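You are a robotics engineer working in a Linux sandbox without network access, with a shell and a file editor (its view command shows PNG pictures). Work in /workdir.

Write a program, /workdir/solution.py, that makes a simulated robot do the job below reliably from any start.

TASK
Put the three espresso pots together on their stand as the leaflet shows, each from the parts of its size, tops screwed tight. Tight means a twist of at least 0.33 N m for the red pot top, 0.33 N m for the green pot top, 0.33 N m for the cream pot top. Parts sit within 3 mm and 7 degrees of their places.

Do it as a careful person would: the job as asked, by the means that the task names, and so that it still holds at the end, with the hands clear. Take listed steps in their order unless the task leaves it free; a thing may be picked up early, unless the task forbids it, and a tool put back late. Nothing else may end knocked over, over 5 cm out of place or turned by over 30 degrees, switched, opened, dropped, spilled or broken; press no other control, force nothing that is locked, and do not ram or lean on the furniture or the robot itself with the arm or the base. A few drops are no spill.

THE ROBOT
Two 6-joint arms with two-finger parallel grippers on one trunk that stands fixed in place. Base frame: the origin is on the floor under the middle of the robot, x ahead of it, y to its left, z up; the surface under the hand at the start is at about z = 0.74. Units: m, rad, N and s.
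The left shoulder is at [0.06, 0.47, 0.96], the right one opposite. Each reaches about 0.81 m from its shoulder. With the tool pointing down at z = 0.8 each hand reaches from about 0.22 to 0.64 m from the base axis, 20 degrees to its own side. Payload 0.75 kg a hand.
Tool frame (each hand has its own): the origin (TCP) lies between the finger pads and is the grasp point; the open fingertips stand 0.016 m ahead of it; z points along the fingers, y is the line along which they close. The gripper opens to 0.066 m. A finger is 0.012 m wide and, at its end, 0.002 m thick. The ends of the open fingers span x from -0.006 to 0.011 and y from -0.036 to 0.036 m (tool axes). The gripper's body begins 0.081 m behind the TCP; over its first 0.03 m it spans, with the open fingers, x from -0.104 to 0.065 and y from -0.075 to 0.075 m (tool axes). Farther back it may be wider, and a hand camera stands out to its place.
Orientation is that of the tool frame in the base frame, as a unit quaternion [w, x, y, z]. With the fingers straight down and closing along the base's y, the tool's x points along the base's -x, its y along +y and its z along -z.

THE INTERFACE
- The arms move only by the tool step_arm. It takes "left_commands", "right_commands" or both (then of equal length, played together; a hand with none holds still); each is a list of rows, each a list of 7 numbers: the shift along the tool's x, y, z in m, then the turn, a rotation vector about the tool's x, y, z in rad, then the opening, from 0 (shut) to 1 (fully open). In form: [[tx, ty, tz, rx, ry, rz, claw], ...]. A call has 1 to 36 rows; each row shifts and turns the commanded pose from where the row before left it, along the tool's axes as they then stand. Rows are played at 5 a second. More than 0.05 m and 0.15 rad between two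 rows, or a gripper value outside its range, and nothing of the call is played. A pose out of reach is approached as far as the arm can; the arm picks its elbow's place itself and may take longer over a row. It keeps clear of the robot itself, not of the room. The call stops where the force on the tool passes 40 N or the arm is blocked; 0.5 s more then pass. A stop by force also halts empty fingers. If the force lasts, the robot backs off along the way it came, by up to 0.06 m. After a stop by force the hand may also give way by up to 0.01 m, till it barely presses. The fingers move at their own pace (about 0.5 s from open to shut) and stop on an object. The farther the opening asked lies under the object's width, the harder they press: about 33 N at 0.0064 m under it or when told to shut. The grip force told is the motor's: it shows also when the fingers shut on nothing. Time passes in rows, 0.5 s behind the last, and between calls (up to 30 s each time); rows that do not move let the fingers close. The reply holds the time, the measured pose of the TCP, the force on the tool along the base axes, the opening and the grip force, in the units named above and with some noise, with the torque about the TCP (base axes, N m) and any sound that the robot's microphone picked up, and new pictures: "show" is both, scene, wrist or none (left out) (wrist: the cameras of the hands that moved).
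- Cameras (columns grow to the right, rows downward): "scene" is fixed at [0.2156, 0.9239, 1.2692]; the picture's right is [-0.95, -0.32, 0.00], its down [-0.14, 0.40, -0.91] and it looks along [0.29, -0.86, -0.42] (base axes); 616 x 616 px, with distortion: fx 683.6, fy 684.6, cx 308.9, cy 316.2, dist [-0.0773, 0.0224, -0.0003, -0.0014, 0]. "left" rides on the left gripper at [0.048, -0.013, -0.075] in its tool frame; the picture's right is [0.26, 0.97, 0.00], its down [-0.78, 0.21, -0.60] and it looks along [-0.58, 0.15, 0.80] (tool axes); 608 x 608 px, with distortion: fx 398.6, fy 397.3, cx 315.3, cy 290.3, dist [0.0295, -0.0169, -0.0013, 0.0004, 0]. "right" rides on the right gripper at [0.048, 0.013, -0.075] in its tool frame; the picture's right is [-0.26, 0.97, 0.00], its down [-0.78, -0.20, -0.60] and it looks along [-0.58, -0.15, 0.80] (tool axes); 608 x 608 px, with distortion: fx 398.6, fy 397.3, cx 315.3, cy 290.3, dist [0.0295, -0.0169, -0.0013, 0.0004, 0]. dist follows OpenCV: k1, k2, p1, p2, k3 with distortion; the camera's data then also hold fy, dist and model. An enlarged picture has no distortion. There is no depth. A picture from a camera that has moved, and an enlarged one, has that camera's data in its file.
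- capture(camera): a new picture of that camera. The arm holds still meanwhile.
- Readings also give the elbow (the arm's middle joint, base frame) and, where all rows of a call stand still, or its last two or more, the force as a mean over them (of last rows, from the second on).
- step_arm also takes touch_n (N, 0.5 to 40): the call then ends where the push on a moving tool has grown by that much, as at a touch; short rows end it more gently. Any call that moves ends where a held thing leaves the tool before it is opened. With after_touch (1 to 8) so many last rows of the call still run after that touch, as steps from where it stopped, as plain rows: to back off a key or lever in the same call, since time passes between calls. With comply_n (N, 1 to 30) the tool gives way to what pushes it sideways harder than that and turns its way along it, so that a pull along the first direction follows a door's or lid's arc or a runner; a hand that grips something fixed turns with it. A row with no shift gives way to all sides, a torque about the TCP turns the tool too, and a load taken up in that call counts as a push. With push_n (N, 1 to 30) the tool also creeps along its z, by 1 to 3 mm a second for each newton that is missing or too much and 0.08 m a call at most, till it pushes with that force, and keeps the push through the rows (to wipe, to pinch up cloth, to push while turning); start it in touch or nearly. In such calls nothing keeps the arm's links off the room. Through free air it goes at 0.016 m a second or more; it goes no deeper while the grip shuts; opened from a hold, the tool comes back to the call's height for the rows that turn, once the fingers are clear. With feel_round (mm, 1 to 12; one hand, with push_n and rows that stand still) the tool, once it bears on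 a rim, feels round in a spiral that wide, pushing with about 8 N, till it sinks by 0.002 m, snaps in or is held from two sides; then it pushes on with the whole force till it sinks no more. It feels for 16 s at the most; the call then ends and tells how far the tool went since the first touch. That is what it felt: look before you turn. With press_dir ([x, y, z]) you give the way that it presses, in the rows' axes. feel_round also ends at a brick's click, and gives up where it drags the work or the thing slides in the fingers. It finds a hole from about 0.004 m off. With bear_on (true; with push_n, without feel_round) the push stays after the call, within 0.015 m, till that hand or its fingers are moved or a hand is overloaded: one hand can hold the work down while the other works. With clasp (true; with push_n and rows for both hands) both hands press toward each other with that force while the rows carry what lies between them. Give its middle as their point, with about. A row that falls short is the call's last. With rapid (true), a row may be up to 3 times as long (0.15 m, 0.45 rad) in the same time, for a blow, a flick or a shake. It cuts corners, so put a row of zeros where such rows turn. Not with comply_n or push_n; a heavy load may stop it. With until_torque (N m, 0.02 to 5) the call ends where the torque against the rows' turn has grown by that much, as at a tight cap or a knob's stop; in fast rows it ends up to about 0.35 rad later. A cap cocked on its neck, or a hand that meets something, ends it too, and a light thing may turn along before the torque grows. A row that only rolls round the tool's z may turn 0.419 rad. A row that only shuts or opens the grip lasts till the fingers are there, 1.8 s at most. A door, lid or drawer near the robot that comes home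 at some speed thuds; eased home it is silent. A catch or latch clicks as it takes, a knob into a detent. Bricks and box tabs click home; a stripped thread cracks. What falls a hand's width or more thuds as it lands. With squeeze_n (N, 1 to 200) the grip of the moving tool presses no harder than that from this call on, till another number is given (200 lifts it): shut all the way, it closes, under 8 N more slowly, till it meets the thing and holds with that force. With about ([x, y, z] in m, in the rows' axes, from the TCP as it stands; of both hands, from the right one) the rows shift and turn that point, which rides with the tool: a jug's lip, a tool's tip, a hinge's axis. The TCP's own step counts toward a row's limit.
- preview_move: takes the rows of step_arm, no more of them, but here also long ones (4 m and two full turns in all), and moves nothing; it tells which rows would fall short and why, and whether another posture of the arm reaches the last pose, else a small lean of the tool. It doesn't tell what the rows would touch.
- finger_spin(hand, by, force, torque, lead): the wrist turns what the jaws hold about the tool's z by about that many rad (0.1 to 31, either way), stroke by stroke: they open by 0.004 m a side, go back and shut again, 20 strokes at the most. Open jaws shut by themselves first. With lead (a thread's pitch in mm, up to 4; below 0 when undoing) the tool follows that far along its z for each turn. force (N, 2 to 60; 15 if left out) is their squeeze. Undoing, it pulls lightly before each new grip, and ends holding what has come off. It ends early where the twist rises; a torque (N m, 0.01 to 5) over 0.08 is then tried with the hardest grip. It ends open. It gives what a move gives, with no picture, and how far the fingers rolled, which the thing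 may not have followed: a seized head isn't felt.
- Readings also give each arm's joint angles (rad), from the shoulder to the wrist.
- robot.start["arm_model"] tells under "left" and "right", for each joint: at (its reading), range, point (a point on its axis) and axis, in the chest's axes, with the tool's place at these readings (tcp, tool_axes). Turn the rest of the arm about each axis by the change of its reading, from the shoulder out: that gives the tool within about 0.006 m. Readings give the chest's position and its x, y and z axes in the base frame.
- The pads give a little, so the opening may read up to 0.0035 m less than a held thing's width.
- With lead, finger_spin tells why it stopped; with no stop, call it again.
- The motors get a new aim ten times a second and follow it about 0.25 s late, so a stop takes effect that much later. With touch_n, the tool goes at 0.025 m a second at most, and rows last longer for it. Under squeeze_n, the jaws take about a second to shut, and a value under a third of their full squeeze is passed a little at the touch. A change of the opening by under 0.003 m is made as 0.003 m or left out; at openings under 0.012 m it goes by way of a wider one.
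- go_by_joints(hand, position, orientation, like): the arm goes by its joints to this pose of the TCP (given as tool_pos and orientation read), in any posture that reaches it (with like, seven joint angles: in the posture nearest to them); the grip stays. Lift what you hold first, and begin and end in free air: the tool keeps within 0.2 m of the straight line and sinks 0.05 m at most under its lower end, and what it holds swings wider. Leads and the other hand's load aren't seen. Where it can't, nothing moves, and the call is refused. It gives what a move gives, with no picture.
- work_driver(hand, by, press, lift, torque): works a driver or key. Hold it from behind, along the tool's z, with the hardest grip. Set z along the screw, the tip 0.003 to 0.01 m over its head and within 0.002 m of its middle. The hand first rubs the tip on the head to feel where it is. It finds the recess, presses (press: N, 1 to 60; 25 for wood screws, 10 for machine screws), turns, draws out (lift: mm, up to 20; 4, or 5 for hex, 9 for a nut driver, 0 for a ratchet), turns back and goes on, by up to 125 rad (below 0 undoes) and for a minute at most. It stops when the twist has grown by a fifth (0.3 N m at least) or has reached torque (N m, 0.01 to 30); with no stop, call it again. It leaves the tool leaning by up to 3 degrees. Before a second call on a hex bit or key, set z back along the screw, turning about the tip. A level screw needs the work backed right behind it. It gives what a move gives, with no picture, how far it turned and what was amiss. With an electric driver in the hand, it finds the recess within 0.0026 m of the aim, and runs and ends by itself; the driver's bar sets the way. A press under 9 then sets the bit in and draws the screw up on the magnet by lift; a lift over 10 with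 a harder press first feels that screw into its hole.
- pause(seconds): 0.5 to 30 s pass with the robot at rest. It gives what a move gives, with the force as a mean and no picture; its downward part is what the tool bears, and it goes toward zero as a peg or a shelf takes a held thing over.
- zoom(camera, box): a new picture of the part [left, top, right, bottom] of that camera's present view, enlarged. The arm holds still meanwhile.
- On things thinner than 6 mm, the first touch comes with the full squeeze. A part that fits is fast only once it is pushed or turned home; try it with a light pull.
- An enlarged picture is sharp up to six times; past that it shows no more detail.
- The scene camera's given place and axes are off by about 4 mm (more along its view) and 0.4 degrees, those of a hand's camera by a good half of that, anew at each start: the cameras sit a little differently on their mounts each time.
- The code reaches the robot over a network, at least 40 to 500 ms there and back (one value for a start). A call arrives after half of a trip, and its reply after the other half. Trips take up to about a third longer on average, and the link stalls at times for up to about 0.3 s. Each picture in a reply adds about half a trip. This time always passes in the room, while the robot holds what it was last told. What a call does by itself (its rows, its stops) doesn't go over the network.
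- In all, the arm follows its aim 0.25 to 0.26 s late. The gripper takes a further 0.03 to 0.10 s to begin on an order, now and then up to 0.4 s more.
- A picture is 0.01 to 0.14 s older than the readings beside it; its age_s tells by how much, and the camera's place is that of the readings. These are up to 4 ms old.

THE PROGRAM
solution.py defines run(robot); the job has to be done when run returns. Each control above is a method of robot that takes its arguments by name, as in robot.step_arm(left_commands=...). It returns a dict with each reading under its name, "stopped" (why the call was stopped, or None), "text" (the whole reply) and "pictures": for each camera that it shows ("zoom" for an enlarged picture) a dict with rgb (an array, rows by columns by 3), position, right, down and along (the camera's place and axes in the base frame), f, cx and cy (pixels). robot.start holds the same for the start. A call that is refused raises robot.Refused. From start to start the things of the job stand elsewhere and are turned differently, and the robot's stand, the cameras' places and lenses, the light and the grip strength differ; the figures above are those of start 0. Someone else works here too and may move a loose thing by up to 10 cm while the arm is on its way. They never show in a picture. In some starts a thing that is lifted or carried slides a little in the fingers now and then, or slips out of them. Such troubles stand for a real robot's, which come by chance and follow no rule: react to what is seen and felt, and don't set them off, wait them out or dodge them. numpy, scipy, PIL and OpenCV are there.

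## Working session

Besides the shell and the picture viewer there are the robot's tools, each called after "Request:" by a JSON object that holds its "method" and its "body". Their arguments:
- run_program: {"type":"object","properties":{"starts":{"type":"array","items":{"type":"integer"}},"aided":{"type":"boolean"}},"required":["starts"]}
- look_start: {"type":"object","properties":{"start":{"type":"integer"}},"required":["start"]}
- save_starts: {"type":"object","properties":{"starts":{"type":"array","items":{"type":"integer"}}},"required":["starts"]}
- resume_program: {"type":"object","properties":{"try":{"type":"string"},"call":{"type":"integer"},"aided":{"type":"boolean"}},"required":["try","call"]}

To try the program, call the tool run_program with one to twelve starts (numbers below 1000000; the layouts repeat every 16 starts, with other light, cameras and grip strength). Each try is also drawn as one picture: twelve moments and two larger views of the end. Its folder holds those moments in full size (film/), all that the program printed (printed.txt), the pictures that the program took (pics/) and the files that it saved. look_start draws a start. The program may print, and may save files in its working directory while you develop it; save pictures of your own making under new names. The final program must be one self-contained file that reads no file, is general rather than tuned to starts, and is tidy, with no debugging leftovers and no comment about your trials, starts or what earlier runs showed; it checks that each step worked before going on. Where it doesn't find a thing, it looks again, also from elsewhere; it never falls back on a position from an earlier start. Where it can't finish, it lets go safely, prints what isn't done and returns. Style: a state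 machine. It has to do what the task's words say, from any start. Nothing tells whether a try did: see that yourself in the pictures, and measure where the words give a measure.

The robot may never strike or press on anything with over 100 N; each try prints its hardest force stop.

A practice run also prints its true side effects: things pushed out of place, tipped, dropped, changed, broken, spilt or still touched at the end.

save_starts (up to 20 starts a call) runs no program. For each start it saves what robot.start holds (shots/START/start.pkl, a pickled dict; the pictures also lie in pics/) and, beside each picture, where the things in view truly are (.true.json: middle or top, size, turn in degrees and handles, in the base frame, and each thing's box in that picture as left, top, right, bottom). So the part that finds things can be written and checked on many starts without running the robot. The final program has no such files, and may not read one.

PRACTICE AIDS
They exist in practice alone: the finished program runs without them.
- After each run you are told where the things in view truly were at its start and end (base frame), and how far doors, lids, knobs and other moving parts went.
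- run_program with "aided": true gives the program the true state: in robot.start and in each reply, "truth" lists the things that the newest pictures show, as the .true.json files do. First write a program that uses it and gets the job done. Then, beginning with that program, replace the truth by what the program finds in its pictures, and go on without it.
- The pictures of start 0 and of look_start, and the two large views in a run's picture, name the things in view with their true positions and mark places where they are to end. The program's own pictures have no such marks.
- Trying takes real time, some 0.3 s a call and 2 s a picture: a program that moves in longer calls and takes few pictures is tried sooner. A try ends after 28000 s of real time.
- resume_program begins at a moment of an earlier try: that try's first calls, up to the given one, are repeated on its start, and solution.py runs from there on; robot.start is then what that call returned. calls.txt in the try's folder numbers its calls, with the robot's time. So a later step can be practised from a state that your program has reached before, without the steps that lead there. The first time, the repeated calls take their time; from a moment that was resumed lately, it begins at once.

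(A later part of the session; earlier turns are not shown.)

```bash
cd /workdir; cat src/70_job.py
```

```text
# ---------------------------------------------------------------- the job

def way_out(pose):
    """The way nearest to straight up along which open fingers leave what is between them."""
    return unit(np.array([0, 0, 1.0]) - pose[Z, Y] * pose[:3, Y])


class Job:
    """The state machine. Each state is a method that does one step, checks it, and names the next state."""

    PATIENCE = 10
    SIGHTINGS = [(0.33, 0, 0, 0), (0.25, 0.1, -1, 0), (0.22, 0.4, -2.2, 0), (0.22, 0.35, 0, 0.3), (0.22, 0.8, 0, 0),
                 (0.22, 0.35, 0, -0.3), (0.25, 0.1, 1, 0), (0.22, 0.4, 2.2, 0)]
    SURVEY = np.array([(0.32, 0.08), (0.32, 0.3), (0.32, 0.54), (0.48, 0.44), (0.48, 0.18), (0.62, 0.08), (0.62, 0.32),
                       (0.62, 0.56), (0.76, 0.44), (0.76, 0.2)])
    CORNERS = np.array([(0.255, -0.72), (0.86, 0.66)])
    THREAD_LEAD, THREAD_DEPTH, TIGHT, AMPLE_TURN = 2.5 * MM / (2 * np.pi), 5 * MM, 0.33, 18.5

    def __init__(self, robot):
        self.robot, self.room = robot, Room()
        self.hands = [Hand(robot, side) for side in ("left", "right")]
        self.steps = [self.room.parts[kind, size] for kind in STEPS for size in range(3)]
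        self.state, self.setbacks = "calibrate", 0
        self.hand, self.part, self.way = self.hands[0], None, None
        self.origin, self.station, self.sighted = None, None, None
        self.looks, self.mishaps, self.lowerings, self.pinches = 0, 0, 0, 0
        self.span, self.inside = 0.0, False

    def step(self):
        try:
            self.state = getattr(self, self.state)()
        except (Trouble, self.robot.Refused) as trouble:
            self.note(f"In state {self.state}: {trouble}")
            self.state = {"recover": "finish", "finish": None}.get(self.state, "recover")

    # ------------------------------------------------------------ helpers

    def note(self, setback):
        """Tells of a setback, and remembers where the hand was, so that the next try differs."""
        print(setback)
        (self.part or self).setbacks += 1
        if self.part:
            self.part.failures.append(self.hand.pose())

    def doubt(self):
        """Marks an insert that lies uppermost in the pot for a new check."""
        for part in self.room.pot(self.part.size)[-1:]:
            part.suspect = part.INSERT

    def park(self, hand):
        if not hand.parked:
            hand.open_to(FULL_OPENING)
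            hand.follow(self.room.path(hand, shift(0.3, -0.47 * hand.mirror, 1.03) @ tool_down(0)))
            hand.parked = True

    def travel(self, hand, pose):
        """Takes a hand through free air to a pose, with the other one out of its way."""
        self.park(self.hands[hand is self.hands[0]])
        self.hand, hand.parked = hand, False
        hand.follow(self.room.path(hand, pose), speed=0.65 if hand.load else 1, rest=1)

    def overlook(self, places, distance, aside=0.0):
        """Views from above of some places on the table, each by the hand on that side."""
        views = []
        for place in sorted(places, key=lambda place: (place[Y] < 0) != (self.hand.side == "right")):
            hand, target = self.hands[int(place[Y] < 0)], np.r_[place[:2], TABLE]
            pose = self.room.sighting(hand, target, distance, 0.6 * hand.heading_to(target) + aside * hand.mirror, -0.25)
            if pose is not None:
                hand.open_to(FULL_OPENING)
                self.travel(hand, pose)
                views.append(hand.look())
        return views

    def search(self, views, low, high):
        """Looks in the views for all parts that have no pose."""
        for view in views:
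            view.cover([apply(self.room.leaflet, Leaflet.CORNERS)])
        wanted = [part for part in self.room.parts.values() if part.pose is None and (part in self.steps or not self.part)]
        area = Area(np.maximum(low, self.CORNERS[0]), np.minimum(high, self.CORNERS[1]))
        Search(views, area).find(wanted, self.room.known())
        self.room.left_end = max([self.room.left_end] + [part.pose[Y, 3] + 0.13 for part in self.room.known()])

    def look_at(self, part):
        return self.hand.look(apply(part.pose, [0, 0, part.shape.height * 0.6]), part.shape.radius + 28 * MM)

    def overhead(self, hand, part, aside=0.0):
        """A tool pose for a steep look at a part; None if the hand has none."""
        middle = apply(part.pose, part.middle)
        return self.room.sighting(hand, middle, 0.28, hand.heading_to(middle) + aside * hand.mirror, -0.2)

    def examine(self, part, view):
        """Measures a loose part anew. False if it isn't there."""
        fit = examined(part, view, near(self.room.known(part), part.pose, 70 * MM))
        perched = part.lowest(fit.pose) > TABLE + 25 * MM and not part.placed
        least = part.LEAST + (0.05 if lying(fit.pose) else -0.1 if perched else -0.05)
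        found = fit.support > least and part.lowest(fit.pose) > TABLE - 7 * MM
        if found:
            part.pose = part.oriented(fit.pose, [view])
        return found

    def hiders(self, thing):
        return near(self.room.known(thing), thing.pose, 0.2)

    def move_pot(self, thing, pose):
        """Gives a new pose to one thing of the pot in work; the others go along."""
        move = pose @ inverse(thing.pose)
        for other in {thing, *self.room.pot(self.part.size)}:
            other.pose = move @ other.pose

    def measure_seat(self):
        """Measures what takes the part anew, if it is in view. A closed boiler is first found by its disc."""
        seat, pot = self.room.seat_of(self.part), self.room.pot(self.part.size)
        view, guide = self.look_at(seat), pot[-1] if isinstance(self.part, Top) else seat
        hiders = self.hiders(guide)
        for reach in (4 * MM, 12 * MM):
            fit = seat_fit(guide, view, hiders, reach)
            if fit.support > 0.33 and guide.genuine(fit.pose, view, hiders):
                self.move_pot(guide, fit.pose)
                break
        else:
            if fit.count >= 25:
                raise Trouble(f"the place of the {self.part.name} is not seen")
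        if guide is not seat and (fit := seat_fit(seat, view, self.hiders(seat))).support > 0.28:
            self.move_pot(seat, fit.pose)

    def measure_load(self, least, change=0.0):
        """Measures how the part lies in the fingers, with at least this support; a small change is left out."""
        hand, part = self.hand, self.part
        part.pose = hand.pose() @ hand.load_pose
        if self.mishaps > 2:
            return
        fit = held_fit(part, self.look_at(part), hand.pose())
        if fit.support < least and self.mishaps < 2:
            raise Trouble(f"the {part.name} is not seen well in the fingers")
        moved = length(apply(fit.pose, part.points()) - apply(part.pose, part.points())).mean()
        if fit.support >= least and moved > change:
            part.pose, hand.load_pose = fit.pose, inverse(hand.pose()) @ fit.pose

    def confirms(self, fit, view):
        """Whether a fit at the part's place is the part. A basket's bare flange looks like a gasket, but lies lower."""
        part, seat = self.part, self.room.seat_of(self.part)
        if isinstance(part, Gasket):
            bare = seat_fit(seat, view, near(self.room.known(seat, part), seat.pose, 0.2), 6 * MM)
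            rise = (fit.pose - self.room.place_of(part))[Z, 3] / MM
            if rise < -3 or fit.support + 0.05 * min(rise, 1) < bare.support - 0.11:
                return False
        return fit.support > part.LEAST - 0.05 and part.genuine(fit.pose, view, self.hiders(part))

    def entry(self):
        """The height over its place at which the held part is still free, and the fingertips are clear of the pot."""
        tips = apply(inverse(self.hand.load_pose), Fingers(self.hand.opening).ends())[:, Z].min()
        return max(self.part.ENTRY * MM, 2 * MM - self.part.level - tips) if self.way.final else 4 * MM

    def delivery(self):
        """The tool pose that has the held part at its place."""
        place = self.way.place
        if self.way.final:
            place = self.room.place_of(self.part)
            place = place @ turn(Z, self.part.SPINS[np.abs(wrapped(self.part.SPINS + yaw_of(place) - yaw_of(self.way.place))).argmin()])
        return place @ inverse(self.hand.load_pose)

    def reach(self, pose, point, height):
        """Brings the open fingers down round something from a height."""
        hand, above = self.hand, shift(*height * way_out(pose)) @ pose
        hand.glide(above, speed=0.4)
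        hand.settle(above, point, across=1 * MM, along=2.5 * MM, tries=5)
        hand.glide(pose, speed=0.15)
        hand.settle(pose, point, across=1 * MM, along=0.8 * MM, tries=5)

    def shut(self, squeeze, opening=0.0):
        """Closes the fingers; a part that shifts between them as they close may stop the call."""
        try:
            self.hand.grip(opening, squeeze_n=squeeze)
        except Trouble:
            self.hand.grip(opening)

    def draw_in(self):
        """Draws the fingers together inside a top, and checks that they have come off its wall."""
        opening = max(self.span - 19 * MM, 14 * MM)
        for rest in (1, 8):
            self.hand.grip(opening, rest)
            if self.hand.opening < opening + 6 * MM:
                return
        raise Trouble(f"the fingers are caught in the {self.part.name}")

    def let_go(self):
        """Frees the fingers from what they are round or in, and lifts them off it."""
        hand = self.hand
        hand.load = None
        if self.inside:
            self.draw_in()
        else:
            hand.grip(max(hand.opening + 9 * MM, 13 * MM))
        hand.withdraw(30 * MM * way_out(hand.pose()), speed=0.3)
        self.inside = False

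    def holds(self):
        return self.hand.opening > max(1.5 * MM, 0.5 * self.part.width)

    # ------------------------------------------------------------ getting to know the room

    def calibrate(self):
        """Finds the stand, and learns from sightings of it how the arms and cameras truly sit."""
        for hand in self.hands:
            hand.synchronise()
            self.park(hand)
            hand.find_mount(self.robot.capture(camera=hand.side)["pictures"][hand.side])
        middle, picture = np.array([0.5, 0, TABLE]), self.robot.capture(camera="scene")["pictures"]["scene"]
        fit = find_stand(View(picture, camera_pose(picture)), middle)
        fit = fit or next(filter(None, (find_stand(view, middle) for view in self.overlook([(0.5, 0.1), (0.5, -0.1)], 0.42))), None)
        if fit is None:
            raise Trouble("the stand is not seen")
        calibration = Calibration(self.hands, shift(*fit.pose[:2, 3], TABLE) @ turn(Z, yaw_of(fit.pose)))
        for hand, (distance, lean, roll, side) in itertools.product(self.hands, self.SIGHTINGS):
            target = calibration.stand[:3, 3]
            pose = self.room.sighting(hand, target, distance, hand.heading_to(target), lean, turn(X, side) @ turn(Z, roll))
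            if pose is not None:
                self.travel(hand, pose)
                view = hand.look()
                start = slid(Stand(), calibration.stand, [view], 0.03 if hand.sightings else 0.06)[0]
                fit = Fit(Stand(), start, [0.02] * 3 + [0.06] * 3, [view], np.array([10, 7, 5, 3, 2, 1.5]) * MM)
                if fit.support > 0.45:
                    calibration.add(view, fit)
                    calibration.solve()
        if min(len(hand.sightings) for hand in self.hands) < 4:
            raise Trouble("the stand was not seen from enough sides")
        self.room.set_stand(calibration.stand)
        return "survey"

    def survey(self):
        """Looks over the whole table for the leaflet and the loose parts; again from elsewhere if one is missing."""
        room = self.room
        before = {part: part.pose for part in self.steps if not part.placed}
        for part in before:
            part.pose = None
        for offset, distance, aside in (((0, 0), 0.42, 0), ((0.03, 0.05), 0.36, 0.7)):
            views = self.overlook([*(self.SURVEY + offset), *((self.SURVEY + offset) * [1, -1])], distance, aside)
            room.leaflet = find_leaflet(views, room.stand) if room.leaflet is None else room.leaflet
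            if room.leaflet is not None:
                self.search(views, *self.CORNERS)
                room.bare = room.bare or bare_spots(views)
                if all(part.pose is not None for part in self.steps):
                    break
            views.clear()
        for part, pose in before.items():
            part.pose = pose if part.pose is None else part.pose
        if room.leaflet is None:
            raise Trouble("the leaflet is not seen")
        for size in range(3):
            cup, basket = room.parts[Cup, size], room.parts[Basket, size]
            if cup.pose is None and basket.pose is not None and not basket.placed and not lying(basket.pose):
                cup.pose = shift(*basket.pose[:2, 3], BOARD) if basket.pose[Z, 3] > TABLE + 5 * MM else None
        return "choose"

    def locate(self):
        """Looks for a part round the spot where it was last. One that was lost at its place may sit there after all."""
        part, place = self.part, self.room.place_of(self.part)
        part.lost_at, part.pose = apply(part.pose, part.middle), None
        offsets = np.array([(-0.06, 0), (0.03, 0.07), (0.03, -0.07)]) @ turn(Z, part.setbacks)[:2, :2]
        views = self.overlook(part.lost_at[:2] + offsets, 0.33)
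        if views:
            self.search(views, part.lost_at[:2] - 0.2, part.lost_at[:2] + 0.2)
        if part.pose is None and length((part.lost_at - place[:3, 3])[:2]) < 35 * MM and self.looks < 3:
            part.pose, self.station = place, None
            return "verify"
        return "choose"

    # ------------------------------------------------------------ moving a part

    def choose(self):
        """Takes the leaflet's next step, for the pots not given up: a missing part first, else the least troubled one."""
        lost = {part.size for part in self.steps if part.setbacks > self.PATIENCE}
        due = [part for part in self.steps if part.size not in lost and not (part.placed and part.tight)]
        if not due:
            return "finish"
        self.part = min((part for part in due if type(part) is type(due[0])),
                        key=lambda part: (part.pose is not None, part.setbacks // 3))
        self.looks, self.pinches, self.station, self.sighted = 0, 0, None, None
        suspect = self.room.suspect(self.part.size)
        if suspect and not self.room.on_pot(self.part):
            self.part, suspect.suspect, suspect.placed = suspect, False, False
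            return "verify"
        if self.part.pose is None:
            self.part.setbacks += self.PATIENCE // 2
            return "survey"
        if self.part.placed:
            return "enter"
        self.way = self.room.route(self.hands, self.part)
        if self.way.cost == np.inf:
            self.note(f"No hand can take the {self.part.name} where it is seen.")
            return "locate"
        return "approach"

    def unsighted(self):
        """Whether the part will hide its place once it is held, and the hand has not measured that place yet."""
        return isinstance(self.part, Top) and self.way.final and self.sighted is not self.way.hand

    def sight(self):
        """Measures the part's place with the empty hand, turned as it will bring the part."""
        part, hand, room, seat = self.part, self.way.hand, self.room, self.room.seat_of(self.part)
        hand.open_to(FULL_OPENING)
        self.travel(hand, room.vantage(hand, self.way.place @ self.way.grasp, part, seat, room.pot(part.size)[1:]))
        self.measure_seat()
        self.sighted = hand
        return "approach"

    def close_vantage(self):
        """A tool pose over the grasp from which the camera sees the part."""
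        part, hand, pose = self.part, self.way.hand, self.part.pose @ self.way.grasp
        hand.open_to(part.width + 14 * MM)
        return self.room.vantage(hand, shift(*part.over() * way_out(pose)) @ pose, part, part)

    def approach(self):
        """Measures the part from close by with the hand turned as it will take it; or from above, if that view is poor."""
        if self.unsighted():
            return "sight"
        part, hand, pose, steep = self.part, self.way.hand, self.close_vantage(), None
        if unit((pose @ hand.mount)[:3, 3] - apply(part.pose, part.middle))[Z] < 0.45 or part.setbacks % 2:
            steep = self.overhead(hand, part)
        self.travel(hand, pose if steep is None else steep)
        if not self.examine(part, self.look_at(part)):
            self.note(f"The {part.name} is not where it was.")
            return "locate"
        part.pose, self.looks = part.levelled(part.pose), self.looks + 1
        self.way = self.room.route(self.hands if self.looks < 3 else [hand], part)
        if self.way.cost == np.inf:
            raise Trouble(f"no hand can take the {part.name}")
        turned = steep is None and length(between(pose, part.pose @ self.way.grasp)[3:]) > 0.4
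        if self.unsighted() or self.looks < 4 and (self.way.hand is not hand or turned):
            return "approach"
        return "take" if steep is None else "align"

    def align(self):
        """Corrects a measure from above by a look with the hand turned as it will take the part."""
        part = self.part
        self.travel(self.hand, self.close_vantage())
        fit = flat_fit(part, self.look_at(part), near(self.room.known(part), part.pose, 70 * MM))
        if fit.support < 0.15:
            self.note(f"The {part.name} is no longer seen.")
            return "locate"
        part.pose = part.levelled(fit.pose) if fit.support > 0.3 else part.pose
        return "take"

    def take(self):
        """Grips the part, checks its width, and lifts it."""
        part, hand = self.part, self.hand
        self.reach(part.pose @ self.way.grasp, Fingers.TIP, part.over())
        self.shut(part.SQUEEZE)
        if not self.holds() or not -3.5 * MM < hand.opening - part.width < part.SLACK * MM:
            raise Trouble(f"the fingers did not close on the {part.name} as they should")
        if part.HOLD:
            self.shut(part.HOLD)
        pads = Fingers.TIP - [0, 0, part.bite]
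        hand.load, hand.load_pose = part, inverse(hand.pose()) @ part.pose
        self.origin, self.mishaps = part.pose, 0
        hand.load_pose[Y, 3] -= apply(hand.load_pose @ self.way.grasp, pads)[Y]
        lifts = np.array([shift(z=height * MM) for height in (20, 35, 50, 65, 80)])
        gaps = self.room.clearance(apply(lifts @ hand.pose(), hand.points()), [part])
        hand.withdraw(lifts[np.argmax(gaps >= min(8 * MM, gaps.max())), :3, 3], speed=0.3)
        return "carry"

    def carry(self):
        """Brings the part over its place, and measures both from there."""
        part, hand, room = self.part, self.hand, self.room
        pose = shift(z=part.hover()) @ self.delivery()
        seat, measuring = room.seat_of(part), self.way.final and not self.sighted
        others = [other for other in room.pot(part.size) if other is not seat]
        self.travel(hand, room.vantage(hand, pose, part, seat, others) if measuring else shift(z=20 * MM) @ pose)
        if not self.holds():
            raise Trouble(f"the {part.name} has slipped out")
        self.measure_load(part.CLEAR - 0.13)
        if measuring:
            self.measure_seat()
        self.lowerings = 0
        return "lower"

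    def lower(self):
        """Lines the part up, lowers it as far as the fingers allow, and lets go; or lifts it again if it is held up."""
        part, hand, final = self.part, self.hand, self.way.final
        heights = max(part.hover(), self.entry() + 5 * MM), self.entry() + 3 * MM
        hand.glide(*(shift(z=height) @ self.delivery() for height in heights), speed=0.3, rest=1)
        self.measure_load(0.25, 1 * MM)
        pose, point = self.delivery(), apply(hand.load_pose, [0, 0, part.nose * final])
        spare = 0.5 * MM if part.INSERT and final else 1 * MM
        above = shift(z=self.entry() + spare + self.lowerings * 0.7 * MM) @ pose
        ready = hand.settle(above, point, along=2 * spare + 0.8 * MM, tries=12, lifting=False)
        if not (part.INSERT and final):
            ready = hand.sink(shift(z=1 * MM if part.TIPPY else -1 * MM) @ pose, point)
        self.lowerings += 1
        if not ready and self.lowerings < 3:
            return "lower"
        part.pose = pose @ hand.load_pose
        self.let_go()
        self.station, self.looks = hand.pose(), 0
        return "verify" if final else "choose"

    def verify(self):
        """Checks that the part sits in its place. A look that leaves doubt is followed by one from above."""
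        part, hand, room = self.part, self.hand, self.room
        place, self.looks = room.place_of(part), self.looks + 1
        part.pose = shift(*place[:3, 3]) @ turn(Z, yaw_of(part.pose))
        steep = self.overhead(hand, part, 0.5 * (self.looks - 1)) if self.station is None or self.looks > 1 else None
        station = shift(z=-15 * MM) @ (hand.pose() if self.station is None else self.station)
        self.travel(hand, room.vantage(hand, station, part, part, room.pot(part.size)) if steep is None else steep)
        view = self.look_at(part)
        fit = placed_fit(part, view, self.hiders(part))
        if not self.confirms(fit, view):
            self.note(f"The {part.name} is not seen in its place.")
            if self.looks == 1:
                return "verify"
            self.doubt()
            return "locate"
        part.pose = part.oriented(fit.pose, [view])
        base = room.parts[Boiler, part.size] if isinstance(part, Disc) else room.seat_of(part)
        borne = base.genuine(base.pose, view, self.hiders(base))
        if steep is not None and (fit := seat_fit(base, view, self.hiders(base), 6 * MM)).support > 0.38:
            part.pose = shift(*(base.pose - fit.pose)[:3, 3]) @ part.pose
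        if borne and part.sits(place, lenient=self.pinches > 2):
            part.pose = place if part.INSERT else shift(z=(place - part.pose)[Z, 3]) @ part.levelled(part.pose)
            part.placed = True
            return "choose"
        if borne and part.nearly_sits(place) and self.pinches < 4:
            return "centre"
        if part.INSERT and self.looks == 1:
            return "verify"
        self.note(f"The {part.name} does not sit well.")
        self.doubt()
        return "choose"

    def centre(self):
        """Nudges an insert home by a light pinch of the boiler's neck; behind its middle, where that is too wide."""
        part, boiler = self.part, self.room.parts[Boiler, self.part.size]
        miss, radius, room_to_spare = (part.pose - boiler.pose)[:2, 3], boiler.width / 2, FULL_OPENING / 2 - 1.5 * MM
        way = unit(part.pose[:2, Z] if tilt_of(part.pose) > 2 * DEG and length(miss) < 3 * MM else miss)
        half = min(room_to_spare - length(miss) / 2, radius)
        back = np.sqrt(radius ** 2 - half ** 2) + 7.5 * MM if half < radius else 0
        aside = unit(miss) * max(0, half + length(miss) - room_to_spare)
        pinches = {hand: self.room.pinch(hand, boiler, way, back) for hand in self.hands}
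        hand = min(self.hands, key=lambda hand: pinches[hand][0] + 1.5 * (hand is not self.hand))
        pose, self.pinches = pinches[hand][1], self.pinches + 1
        hand.open_to(FULL_OPENING)
        self.travel(hand, shift(z=35 * MM) @ pose)
        self.reach(shift(*aside) @ pose, Fingers.TIP, 18 * MM)
        hand.settle(pose, Fingers.TIP, across=1 * MM, along=1.2 * MM, tries=4)
        self.shut(6, 2 * half - 2.5 * MM if back else 0)
        self.let_go()
        self.station, self.looks = hand.pose(), 0
        return "verify"

    # ------------------------------------------------------------ screwing a top

    def enter(self):
        """Puts the fingers into the top, and spreads them to feel its width."""
        top = self.part
        self.way = self.room.strokes(self.hands, top)
        if self.way.cost == np.inf:
            raise Trouble(f"no hand can turn the {top.name}")
        hand, hub = self.way.hand, top.hub(self.way.lean)
        hand.open_to(max(top.span - 20 * MM, 15 * MM))
        self.travel(hand, self.room.vantage(hand, shift(z=25 * MM) @ top.spread(self.way, 1), top, top))
        if not self.examine(top, self.look_at(top)):
            self.note(f"The {top.name} is not seen on its boiler.")
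            top.placed, self.looks = False, 0
            return "locate"
        top.pose, top.drift = top.levelled(top.pose), 0.0
        top.turned, top.push = min(top.turned, self.AMPLE_TURN - 2.5), min(top.push, 20)
        self.inside, self.span = True, top.span
        self.reach(top.spread(self.way, 1), hub, 25 * MM)
        hand.grip(top.span + 2 * MM, rest=2, squeeze_n=200)
        self.span = hand.opening - np.clip(0.47 * (top.span + 2 * MM - hand.opening), 0, 3 * MM)
        return "stroke"

    def stroke(self):
        """Turns the top by one stroke and feels the twist. The push lets the boiler slip on the stand only when it is tight."""
        top, hand, way = self.part, self.hand, self.way
        hub, poses, ahead = top.hub(way.lean), top.spread(way, np.linspace(1, -1, 9)), turn(Z, way.heading)[:3, X]
        offsets = np.array([shift(*share * top.drift * ahead) for share in np.linspace(0.4, 1, 9)])
        arc, pressed = hand.joints(poses), hand.joints(offsets @ poses)
        hand.press(arc[0], hub, (0, 0, 4, 8), self.span - 2 * MM)
        hand.press(pressed[0], hub, (12, top.push), self.span + 3 * MM)
        strain = hand.force
        hand.follow(pressed, speed=0.6, rest=1, point=hub, push=top.push)
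        miss, strain = hand.miss(poses[-1], hub)[:3], max(strain, hand.force)
        if miss[Z] < -10 * MM:
            raise Trouble(f"the fingers have lost the {top.name}")
        top.twists.append(hand.twist)
        hand.press(arc[-1], hub, (8, 0), self.span - 2 * MM)
        self.draw_in()
        if top.turned * self.THREAD_LEAD < self.THREAD_DEPTH:
            top.pose = shift(z=-2 * way.half * self.THREAD_LEAD) @ top.pose
        top.turned += 2 * way.half
        if (top.rises()[-3:] > self.TIGHT + 0.03).sum() >= 2 or top.turned > self.AMPLE_TURN + 3 * (way.lean < 0.4):
            return "leave"
        top.drift = np.clip(top.drift + 0.6 * miss @ ahead, -8 * MM, 8 * MM)
        if top.turned > 8 and top.push < 21 or top.turned > 13.5 and strain < 31:
            top.push = min(top.push + 3, 31)
        elif strain > 37:
            top.push -= 2
        hand.follow(np.vstack([hand.q, arc[::-1]]), rest=1)
        hand.settle(top.spread(way, 1), hub, across=1 * MM, along=2 * MM, tries=2)
        return "stroke"

    def leave(self):
        """Takes the fingers out, and checks that the top has gone down its thread and is tight."""
        top, hand = self.part, self.hand
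        self.let_go()
        self.travel(hand, self.room.vantage(hand, shift(z=-15 * MM) @ hand.pose(), top, top))
        if not self.examine(top, self.look_at(top)):
            raise Trouble(f"the {top.name} is not seen")
        depth = self.room.place_of(top)[Z, 3] - top.pose[Z, 3]
        twisted = top.rises()[-4:].max() > self.TIGHT or top.turned > self.AMPLE_TURN
        top.pose, top.tight = top.levelled(top.pose), depth > 3 * MM and twisted
        if not top.tight:
            self.note(f"The {top.name} is not tight yet.")
            top.setbacks, top.placed = top.setbacks + 2, depth > 0.5 * MM
            top.turned, top.twists = max(depth, 0) / self.THREAD_LEAD, []
        return "choose"

    # ------------------------------------------------------------ setbacks, and the end

    def recover(self):
        """Frees the hand after a setback, keeping hold of a part if it still can go on with it."""
        hand, part, lately = self.hand, self.part, self.hand.lately
        hand.read(self.robot.pause(seconds=1))
        hand.synchronise()
        if part and length((hand.pose() - self.room.seats[part.size].pose)[:2, 3]) < 0.11:
            self.doubt()
        if hand.load and self.holds() and self.mishaps < 4:
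            hand.withdraw([0, 0, 20 * MM])
            self.mishaps += 1
            if self.mishaps > 1:
                self.way, hand.load_pose = self.way._replace(place=self.origin, final=False), inverse(self.way.grasp)
            return "carry"
        if hand.load and not self.holds():
            part.pose, hand.load, self.looks = hand.pose(lately) @ hand.load_pose, None, 0
            hand.withdraw([0, 0, 30 * MM])
            return "locate"
        if part is None:
            return "finish" if self.setbacks > 2 else "calibrate" if self.room.stand is None else "survey"
        self.let_go()
        return "choose"

    def finish(self):
        """Takes the hands clear, and tells what is not done."""
        for part in self.steps:
            if not (part.placed and part.tight):
                print(f"Not done: the {part.name} is not {'tight' if part.placed else 'in its place'}.")
        for hand in sorted(self.hands, key=lambda hand: hand is not self.hand):
            if hand is not self.hand or not self.inside:
                self.park(hand)


def run(robot):
    job = Job(robot)
    while job.state:
        job.step()
```

```bash
cd /workdir; cat dev.py; cat ck.py; cat q1.py; cat fo.py; cat pl.py; cat sec.py; ls runs | grep 050
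```

```text
import json as _json, pickle as _pickle, time as _time, traceback as _tb
np.set_printoptions(precision=4, suppress=True, linewidth=200)
SZ={'small':0,'medium':1,'large':2,'red':0,'green':1,'cream':2}
class Rec:
    """dev wrapper: logs calls and saves pictures under the call number"""
    def __init__(s, robot, n=0):
        s.robot=robot; s.n=n; s.start=robot.start; s.Refused=robot.Refused; s.log=open('log.jsonl','w'); s.truth={}
        s.note(robot.start)
    def note(s,r):
        for t in r.get('truth',[]) or []:
            w=t['name'].split()
            s.truth[(w[-1],SZ.get(w[0]))]=dict(t,n=s.n)
    def __getattr__(s,name):
        def call(**kw):
            s.n+=1
            r=getattr(s.robot,name)(**kw); s.note(r)
            d={k:v for k,v in r.items() if k not in('pictures','text','chest axes','chest position')}
            d.update(n=s.n,call=name,kw={k:(len(v) if 'commands' in k else v) for k,v in kw.items()})
            extra=[l for l in r.get('text','').split('\n') if l and not l.startswith(('left','right','chest','time'))]
            if name not in('capture','zoom') and extra: d['text']=extra
            s.log.write(_json.dumps(d,default=str)+'\n'); s.log.flush()
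            return r
        return call
def dump(name,obj): _pickle.dump(obj,open(name+'.pkl','wb'))
def savepic(robot,pic,name,**extra):
    d=dict(pic,**extra); d['rgb']=cv2.imencode('.png',pic['rgb'][...,::-1],[cv2.IMWRITE_PNG_COMPRESSION,1])[1].tobytes()
    dump('p%04d_%s'%(robot.n,name),d)
def mm(v): return np.round(np.asarray(v)*1e3,1).tolist()
def say(*a):
    with open('dev.txt','a') as f: print(*a,file=f)
def print(*a,file=None):
    if file: file.write(' '.join(map(str,a))+'\n')
    else: say('      >>',*a)
_send=Arm.send
def _logged(self,aims,**o):
    q0=self.q.copy()
    try: return _send(self,aims,**o)
    finally:
        with open('lag.jsonl','a') as f: f.write(_json.dumps([self.robot.n,self.side,len(aims),q0.tolist(),self.q.tolist(),self.aim.tolist(),0,self.rising.tolist(),self.opening])+'\n')
Arm.send=_logged
_view_of=Hand.view_of
def _saved(self,p):
    v=_view_of(self,p); v.n=self.robot.n
    if p is not self.lens: savepic(self.robot,p,self.side,side=self.side,q=self.q,opening=self.opening,pose=v.pose,tool=self.pose())
    return v
Hand.view_of=_saved
class _P(_pickle.Pickler):
    def persistent_id(s,o):
        if isinstance(o,Rec): return 'robot'
        if isinstance(o,type) and globals().get(o.__name__) is o: return 'cls:'+o.__name__ if o.__module__==Job.__module__ or o in(Transfer,Strokes) else None
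        if isinstance(o,np.ndarray) and o.shape==(608,608,3): return 'blank'
def checkpoint(robot,state,name=''):
    _P(open('ck%04d%s.pkl'%(robot.n,name),'wb')).dump((robot.n,robot.truth,state))
def restore(robot,path):
    class U(_pickle.Unpickler):
        def persistent_load(s,i): return robot if i=='robot' else np.zeros((608,608,3),np.uint8) if i=='blank' else globals()[i[4:]]
    robot.n,robot.truth,state=U(open('/workdir/runs/'+path,'rb')).load(); return state
def scenezoom(robot,at,r,name='scene'):
    p=robot.scene; v=View(p,camera_pose(p)); half=int(np.clip(r*v.scale(np.array(at)),51,300)); c,w=np.clip(v.project(np.array(at)),half,v.size-half).astype(int).tolist()
    Z_=robot.zoom(camera='scene',box=[c-half,w-half,c+half,w+half])['pictures']['zoom']
    cv2.imwrite('z%04d_%s.png'%(robot.n,name),Z_['rgb'][...,::-1])
_inch=Arm.inch
def _inch2(self,step,point,scale):
    a=apply(self.pose(),point); q=self.aim.copy(); _inch(self,step,point,scale)
    with open('inch.txt','a') as f: print(self.robot.n,'want',mm(step[:3]),'got',mm(apply(self.pose(),point)-a),'dq',mm(self.aim-q),self.reply[self.side+'_force'],file=f)
Arm.inch=_inch2
_settle=Arm.settle
def _settle2(self,pose,point=(0,0,0),**k):
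    n=self.robot.n; ok=_settle(self,pose,point,**k)
    if k.get('tries')==12: say('      settled',n,self.robot.n,ok,mm(-self.miss(pose,point)[:3]))
    elif not ok and k.get('tries')!=2: say('      unsettled',n,self.robot.n,mm(self.miss(pose,point)))
    return ok
Arm.settle=_settle2
_sink=Arm.sink
def _sink2(self,pose,point,**k):
    n=self.robot.n; left=_sink(self,pose,point,**k); say('      sink',n,self.robot.n,mm(-self.miss(pose,point)[:3]),'q',np.round(self.q,2)); return left
Arm.sink=_sink2
def _fitlog(name):
    f0=globals()[name]
    def f(part,view,*a):
        before=part.pose.copy(); fit=f0(part,view,*a); nm=getattr(part,'name','ring')
        if nm=='ring' and not isinstance(part.shape,Ring): return fit
        say('     ',name,getattr(view,'n',0),nm,'n%d sup %.2f'%(fit.count,fit.support),mm(between(before,fit.pose)[:3]),'tilt %.1f'%(tilt_of(fit.pose)/DEG))
        with open('fits.pkl','ab') as o: _pickle.dump((getattr(view,'n',0),name,nm,before,fit.pose,fit.support,[(x.local) for x in fit.outlines]),o)
        return fit
    globals()[name]=f
for _n in('flat_fit','examined','held_fit','seat_fit','placed_fit'): _fitlog(_n)
def _true_offset(robot,job,part):
    T=robot.truth; k=(type(part).__name__.lower(),part.size)
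    if k not in T: return ''
    t=T[k]; seat=job.room.seat_of(part)
    if part.RESTS_ON:
        u=T.get((part.RESTS_ON.__name__.lower(),part.size))
        if u is None: return ''
        ref=np.array(u['centre'])+[0,0,seat.shape.height/2+part.level]
    else:
        u=T['stand',None]; ref=apply(shift(*u['centre'][:2],TABLE)@turn(Z,u['yaw']*DEG),Stand.SEATS[part.size])
    return 'TRUE %s tilt %s yaw %s (%d)'%(mm(np.array(t['centre'])-[0,0,part.shape.height/2]-ref),t.get('tilt'),t.get('yaw'),t['n']-robot.n)
RESUME=None; STOP_AT=None; HOOK=None; FZ=[]
_follow=Arm.follow
def _follow2(self,*a,**k):
    _follow(self,*a,**k)
    if k.get('push'): Job.fz='%d/%d/%d'%(k['push'],self.reply[self.side+'_force'][2],self.force)
Arm.follow=_follow2; Job.fz=0
def run(robot):
    robot=Rec(robot); robot.scene=robot.start['pictures'].get('scene')
    job=restore(robot,RESUME) if RESUME else Job(robot)
    if HOOK and HOOK(job): return
    last=None
    while job.state:
        state,t0=job.state,_time.process_time()
        if state!='stroke' or last!='stroke': checkpoint(robot,job,'_'+state)
        if STOP_AT and STOP_AT(job): break
        if state in('approach','enter'):
            w=job.way; say(robot.n,'==',state,job.part.name,*(('%s cost %.2f final %s pitch %.2f'%(w.hand.side,w.cost,w.final,np.arccos(-w.grasp[2,2])),'at',mm(job.part.pose[:3,3])) if state=='approach' else ()))
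        elif state not in('choose','stroke'): say(robot.n,' ',state)
        try: job.step()
        except Exception: _tb.print_exc(); say(_tb.format_exc()); break
        last=state; dt=_time.process_time()-t0
        if dt>8: say('      cpu %.0f s'%dt)
        if job.state in('recover','locate'): say('      !!',job.state,job.hand.reply.get('stopped'),'open',mm(job.hand.opening))
        if state=='take' and job.hand.load: say('      open',mm(job.hand.opening),'of',mm(job.part.width))
        if state=='enter': say('      way',job.way.hand.side,np.round([job.way.cost,job.way.lean,job.way.half],2),'span',mm(job.span),'of',mm(job.part.span),'q',np.round(job.hand.q,2))
        if state=='stroke': t=robot.truth.get(('boiler',job.part.size),{}); FZ.append('%s:%.0f:%s,%s'%(job.fz,job.part.drift*1e3,int(t.get('yaw',0)),t.get('tilt')))
        if state=='stroke' and job.state!='stroke': say('      fz',*FZ); FZ.clear()
        if state=='stroke' and job.state!='stroke': say('      twists',job.part.twists,'turned %.1f'%job.part.turned)
        if state in('verify','leave') and job.part.pose is not None: say('      offset',mm((job.part.pose-job.room.place_of(job.part))[:3,3]),job.state,job.part.placed,job.part.tight,_true_offset(robot,job,job.part))
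        if state=='survey': say('      missing',[p.name for p in job.room.parts.values() if p.pose is None],'bare',len(job.room.bare))
    checkpoint(robot,job,'_end')
from fo import *
class U(pickle.Unpickler):
    def persistent_load(s,i): return None if i=='robot' else np.zeros((608,608,3),np.uint8) if i=='blank' else globals()[i[4:]]
    def find_class(s,m,n): return globals()[n] if n in globals() and not m.startswith('numpy') else super().find_class(m,n)
def loadck(run,pat,k=0):
    return U(open(sorted(glob.glob(run+'/ck'+pat+'.pkl'))[k],'rb')).load()
def picnums(run): return sorted(int(p.split('/p')[-1][:4]) for p in glob.glob(run+'/p[0-9][0-9][0-9][0-9]_*.pkl'))
def surveyviews(run,count=20):
    n=loadck(run,'*_survey')[0]
    return [viewof(run,k) for k in [k for k in picnums(run) if k>n][:count]]
def mm(v): return np.round(np.asarray(v)*1e3,1).tolist()
"""q1.py RUN name k : crops round the true place in the survey views"""
from pl import *
run=runof(sys.argv[1]); L=truths(run); ims=[];lab=[]
for name in sys.argv[4:]:
  V=[]
  for n in picnums(run):
    if int(sys.argv[2])<=n<=int(sys.argv[3]):
        c=L[n][0][name][0]; v=viewof(run,n); u=v.project(c)
        if v.shows(u[None])[0]: V.append((unit(v.eye-c)[2]*v.scale(c),n,v,u,c))
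  for _,n,v,u,c in sorted(V,key=lambda x:-x[0])[:4]:
    h=int(.07*v.scale(c)); ims.append(cv2.getRectSubPix(v.rgb,(2*h,2*h),tuple(map(float,u)))); lab.append('%d %s'%(n,name))
sheet(ims,4,370,labels=lab)
"""fo.py RUN n n n ... : pictures with the logged fits drawn in"""
from dv import *
def fits(run):
    out=[]
    with open(run+'/fits.pkl','rb') as f:
        while True:
            try: out.append(pickle.load(f))
            except EOFError: return out
def viewof(run,n):
    p=loadpic(glob.glob(run+'/p%04d_*.pkl'%n)[0]); v=View(p,p['pose']); v.cover([apply(p['tool'],h) for h in Fingers(p['opening']).hulls()]); v.tool=p['tool']; v.q=p['q']; v.side=p['side']; v.opening=p['opening']; return v
def runof(a): return glob.glob('runs/%s*'%a)[0] if not os.path.isdir('runs/'+a) else 'runs/'+a
def overlay(run,n,F):
    v=viewof(run,n); im=v.rgb.copy()
    for (m,kind,nm,before,pose,sup,loc) in F:
        if m==n and len(loc[0]):
            for u in v.project(apply(pose,loc[0])): cv2.circle(im,(int(u[0]*16),int(u[1]*16)),22,(255,0,255) if kind=='seat_fit' else (0,90,255),-1,cv2.LINE_AA,4)
    return im
if __name__=='__main__':
    ims=[];lab=[]
    for a in sys.argv[1:]:
        if '_' in a: run=runof(a); F=fits(run); continue
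        a=str(min(int(p.split('/p')[-1][:4]) for p in glob.glob(run+'/p[0-9][0-9][0-9][0-9]_*.pkl') if int(p.split('/p')[-1][:4])>=int(a)))
        ims.append(overlay(run,int(a),F)); lab.append(run[5:]+' '+a)
    n=len(ims); c=2 if n<=2 else 3 if n<=6 else 4 if n<=12 else 5
    sheet(ims,c,min(608,1500//c),labels=lab)
"""placement statistics"""
from ck import *
import json,re
NAME={'Gasket':'gasket','Disc':'filter disc','Basket':'coffee basket','Boiler':'pot boiler'}
def truths(run):
    T={};out={}
    for l in open(run+'/log.jsonl'):
        d=json.loads(l)
        for t in d.get('truth') or []:
            if 'centre' in t: T[t['name']]=(np.array(t['centre']),t.get('tilt',0) or 0,d['n'],t.get('yaw'))
        out[d['n']]=(dict(T),d)
    return out
def events(run):
    L=truths(run); cks=sorted(glob.glob(run+'/ck*.pkl'),key=os.path.getmtime)
    for i,c in enumerate(cks):
        if c.endswith('_verify.pkl') and cks[i-1].endswith('_lower.pkl'):
            try: n0,_,j0=U(open(cks[i-1],'rb')).load(); n,_,j=U(open(c,'rb')).load()
            except Exception as e: print(e); continue
            yield L,n0,j0,n,j
if __name__=='__main__':
  rows=[]
  for run in sorted(sum((glob.glob('runs/%s*'%a) for a in sys.argv[1:]),[])):
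    for L,n0,j0,n,j in events(run):
        p=j.part; k=type(p).__name__
        if k not in('Gasket','Disc','Basket'): continue
        nm='%s %s'%(SIZES[p.size],NAME[k]); sn='%s %s'%(SIZES[p.size],NAME[p.RESTS_ON.__name__])
        T,d=L[n-2]; T2=L[n+2][0]
        if nm not in T or sn not in T: continue
        seat=j.room.seat_of(p); ref=T[sn][0]+[0,0,seat.shape.height/2+p.level+p.shape.height/2]
        pitch=np.arccos(-j.way.grasp[2,2]); tool=j.hand.pose()
        ay=tool[:3,Y]*[1,1,0]; ay=unit(ay); ax=np.cross([0,0,1],ay); 
        if ax@tool[:3,X]>0: ax=-ax
        ax0=unit(j.hand.frames(j.hand.q)[0][:3,X])
        e=(T[nm][0]-ref)*1e3; e2=(T2[nm][0]-ref)*1e3
        lp=j.hand.load_pose; tip=apply(inverse(lp),Fingers(j0.hand.opening).points())[:,Z].min()*1e3
        dg=(lp@j.way.grasp); off=(lp-inverse(j.way.grasp))[:3,3]*1e3; rot=between(inverse(j.way.grasp),lp)[3:]/DEG
        rows.append((k,run[5:],n,p.size,p.setbacks,j.hand.side,pitch,e@ax,e@ay,e[2],T[nm][1],e2@ax,e2@ay,e2[2],T2[nm][1],tip,off,rot,j0.hand.opening*1e3-p.width*1e3))
  pickle.dump(rows,open('pl.pkl','wb'))
"""sec.py RUN word... : sections of dev.txt for the parts named"""
import sys,re
run=sys.argv[1]; on=False
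for l in open('runs/%s/dev.txt'%run):
    if '==' in l: on=any(w in l for w in sys.argv[2:])
    if on and not re.match(r'\d+   (take|carry|lower|verify|recover)$',l.strip('\n')) and '!!' not in l: print(l.rstrip()[:150].replace('      ','  '))
050_start80
050_start81
050_start82
050_start83
050_start85
050_start86
050_start87
050_start88
050_start89
050_start90
050_start91
050_start93
```

```bash
cd /workdir; head -c 6000 runs/050_start83/dev.txt; echo; ls runs/050_start83 | grep ck | head -40
```

```text
0   calibrate
36   survey
      cpu 220 s
      missing ['small boiler', 'medium boiler'] bare 54
118   survey
      cpu 188 s
      missing ['small boiler'] bare 54
200   survey
      cpu 209 s
      missing ['small boiler'] bare 54
282   survey
      cpu 252 s
      missing ['small boiler'] bare 54
364 == approach medium boiler left cost 0.46 final True pitch 0.55 at [648.6, 212.5, 742.1]
      examined 367 medium boiler n223 sup 0.55 [-1.1, 0.7, -0.3] tilt 0.4
367   take
      open 53.6 of 53.3
371   carry
      held_fit 373 medium boiler n166 sup 0.56 [0.0, -0.1, 0.2] tilt 0.2
      seat_fit 374 ring n58 sup 0.65 [0.7, -0.2, 0.2] tilt 0.0
374   lower
      held_fit 376 medium boiler n166 sup 0.58 [0.0, 0.1, 0.0] tilt 0.1
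      settled 376 384 True [-0.4, 0.4, -1.6]
      sink 384 389 [-0.3, -1.5, 6.4] q [-0.94  0.55  1.71  0.59  0.49 -1.14]
389   lower
      held_fit 391 medium boiler n166 sup 0.58 [-0.0, 0.1, -0.0] tilt 0.5
      settled 391 396 True [-0.2, -0.0, -1.7]
      sink 396 401 [1.1, -1.5, 6.5] q [-0.94  0.55  1.71  0.6   0.48 -1.07]
401   lower
      held_fit 403 medium boiler n164 sup 0.56 [-1.4, 0.9, 0.2] tilt 1.4
      settled 403 409 True [-0.4, 0.0, -0.3]
      sink 409 416 [0.4, -1.4, 2.9] q [-0.94  0.56  1.71  0.62  0.49 -1.12]
418   verify
      examined 420 medium boiler n223 sup 0.56 [-0.4, -0.4, 1.2] tilt 0.5
      placed_fit 420 medium boiler n213 sup 0.51 [0.8, -0.4, 0.5] tilt 0.0
      offset [0.8, -0.4, -0.0] choose True True TRUE [1.4, -0.9, 0.0] tilt 0 yaw -111.0 (0)
420 == approach large boiler left cost 0.65 final True pitch 0.65 at [298.4, 234.5, 740.7]
      examined 422 large boiler n224 sup 0.49 [-1.6, -7.8, 6.8] tilt 1.0
422   take
      open 61.6 of 61.3
427   carry
      held_fit 429 large boiler n151 sup 0.56 [-0.1, 0.7, -0.8] tilt 1.2
      seat_fit 430 ring n29 sup 0.72 [1.7, 0.3, 0.0] tilt 0.0
430   lower
      held_fit 432 large boiler n154 sup 0.54 [-0.0, -0.1, -0.0] tilt 0.7
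      settled 432 438 True [0.1, 0.3, -1.5]
      sink 438 443 [-0.1, 0.2, 1.4] q [-0.92  0.85  1.16  0.28  0.51 -0.51]
445   verify
      examined 447 large boiler n222 sup 0.43 [-1.3, 0.3, 0.5] tilt 0.9
      placed_fit 447 large boiler n222 sup 0.47 [-0.6, 0.1, 0.3] tilt 0.1
      offset [-0.6, 0.1, -0.0] choose True True TRUE [1.0, -0.0, 0.0] tilt 0 yaw -39.0 (0)
447 == approach medium basket right cost 0.39 final True pitch 0.60 at [632.4, -370.8, 736.9]
      examined 450 medium basket n161 sup 0.74 [-1.4, 1.4, 2.7] tilt 0.3
450   take
      open 50.4 of 51.8
458   carry
      held_fit 460 medium basket n135 sup 0.72 [-0.8, 0.1, 0.1] tilt 0.9
      seat_fit 461 medium boiler n150 sup 0.53 [0.3, -0.2, 0.4] tilt 0.0
461   lower
      held_fit 463 medium basket n135 sup 0.62 [-0.2, -0.6, 0.2] tilt 0.1
      settled 463 468 True [0.1, 0.4, -4.2]
470   verify
      placed_fit 472 medium basket n120 sup 0.67 [0.3, 0.9, -0.6] tilt 0.0
      offset [0.0, 0.0, 0.0] choose True True TRUE [0.0, 0.0, -0.5] tilt 0 yaw -105.0 (0)
472 == approach large basket right cost 0.66 final True pitch 0.50 at [624.8, -489.3, 743.1]
      examined 474 large basket n64 sup 0.30 [-43.1, 82.9, 13.2] tilt 77.9
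      >> The large basket is not where it was.
      !! locate None open 65.9
474   locate
      cpu 88 s
480 == approach large basket right cost 1.77 final True pitch 1.10 at [543.1, -461.4, 736.3]
      examined 482 large basket n119 sup 0.44 [-10.0, 8.8, 21.5] tilt 74.7
      >> The large basket is not where it was.
      !! locate None open 65.9
482   locate
      cpu 94 s
488 == approach large basket right cost 0.81 final True pitch 0.70 at [578.1, -486.6, 738.1]
      examined 490 large basket n67 sup 0.45 [-21.9, 31.8, 17.1] tilt 77.3
      >> The large basket is not where it was.
      !! locate None open 65.9
490   locate
      cpu 90 s
496 == approach large basket right cost 0.99 final True pitch 0.60 at [582.1, -403.5, 753.4]
      examined 498 large basket n105 sup 0.46 [-51.6, -45.7, 9.5] tilt 78.5
498   align
      flat_fit 500 large basket n118 sup 0.25 [4.3, -2.7, 1.1] tilt 78.6
500   take
      >> In state take: the fingers did not close on the large basket as they should
      !! recover None open 48.2
507   recover
511 == approach large basket right cost 2.02 final True pitch 1.30 at [530.5, -449.3, 762.9]
      examined 513 large basket n77 sup 0.43 [-2.2, -2.8, -1.4] tilt 81.9
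      >> The large basket is not where it was.
      !! locate None open 65.9
513   locate
      cpu 91 s
519 == approach large basket right cost 0.98 final True pitch 0.80 at [585.0, -499.1, 747.1]
      examined 521 large basket n146 sup 0.41 [-48.7, 39.3, 5.9] tilt 73.7
      >> The large basket is not where it was.
      !! locate None open 65.9
521   locate
      cpu 90 s
527 == approach large basket right cost 0.98 final True pitch 0.50 at [586.5, -487.0, 735.7]
      examined 529 large basket n77 sup 0.38 [-23.6, 33.9, 11.6] tilt 66.3
      >> The large basket is not where it was.
      !! locate None open 65.9
529   locate
      cpu 81 s
535 == approach large basket right cost 2.15 final True pitch 1.20 at [541.0, -462.0, 743.9]
      examined 537 large basket n131 sup 0.36 [79.1, 14.9, 12.5] tilt 76.3
      >> The large basket is not where it was.
      !! locate None open 65.9
537   locate
      cpu 89 s
543 == approach large basket right cost 0.86 final True pitch 0.50 at [575.0, -407.0, 733.9]
      examined 545 large basket n41 sup 0.44 [-12.0, -32.8, 22.1] tilt 78.0
      >> The large basket is not where it was.
      !! locate None open 65.9
545   locate
      cpu 81 s
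551 == approach large basket right cost 1.23 final True pitch 0.80 at [578.0, -495.4, 748.6]
      examined 553 large basket n98 sup 0.38 [43.0, 52.6, -2.0] tilt 76.8
      >> The large basket is not where it was.
      !! locate None open 65.9
553   locate
      cpu 70 s
559 == approach large basket right cost 0.98 final True pitch 0.50 at [587.1, -488.5, 736.2]
      examined 561 large basket n73 sup 0.39 [2.3, 
ck0000_calibrate.pkl
ck0036_survey.pkl
ck0118_choose.pkl
ck0118_survey.pkl
ck0200_choose.pkl
ck0200_survey.pkl
ck0282_choose.pkl
ck0282_survey.pkl
ck0364_approach.pkl
ck0364_choose.pkl
ck0367_take.pkl
ck0371_carry.pkl
ck0374_lower.pkl
ck0389_lower.pkl
ck0401_lower.pkl
ck0418_verify.pkl
ck0420_approach.pkl
ck0420_choose.pkl
ck0422_take.pkl
ck0427_carry.pkl
ck0430_lower.pkl
ck0445_verify.pkl
ck0447_approach.pkl
ck0447_choose.pkl
ck0450_take.pkl
ck0458_carry.pkl
ck0461_lower.pkl
ck0470_verify.pkl
ck0472_approach.pkl
ck0472_choose.pkl
ck0474_locate.pkl
ck0480_approach.pkl
ck0480_choose.pkl
ck0482_locate.pkl
ck0488_approach.pkl
ck0488_choose.pkl
ck0490_locate.pkl
ck0496_approach.pkl
ck0496_choose.pkl
ck0498_align.pkl
```

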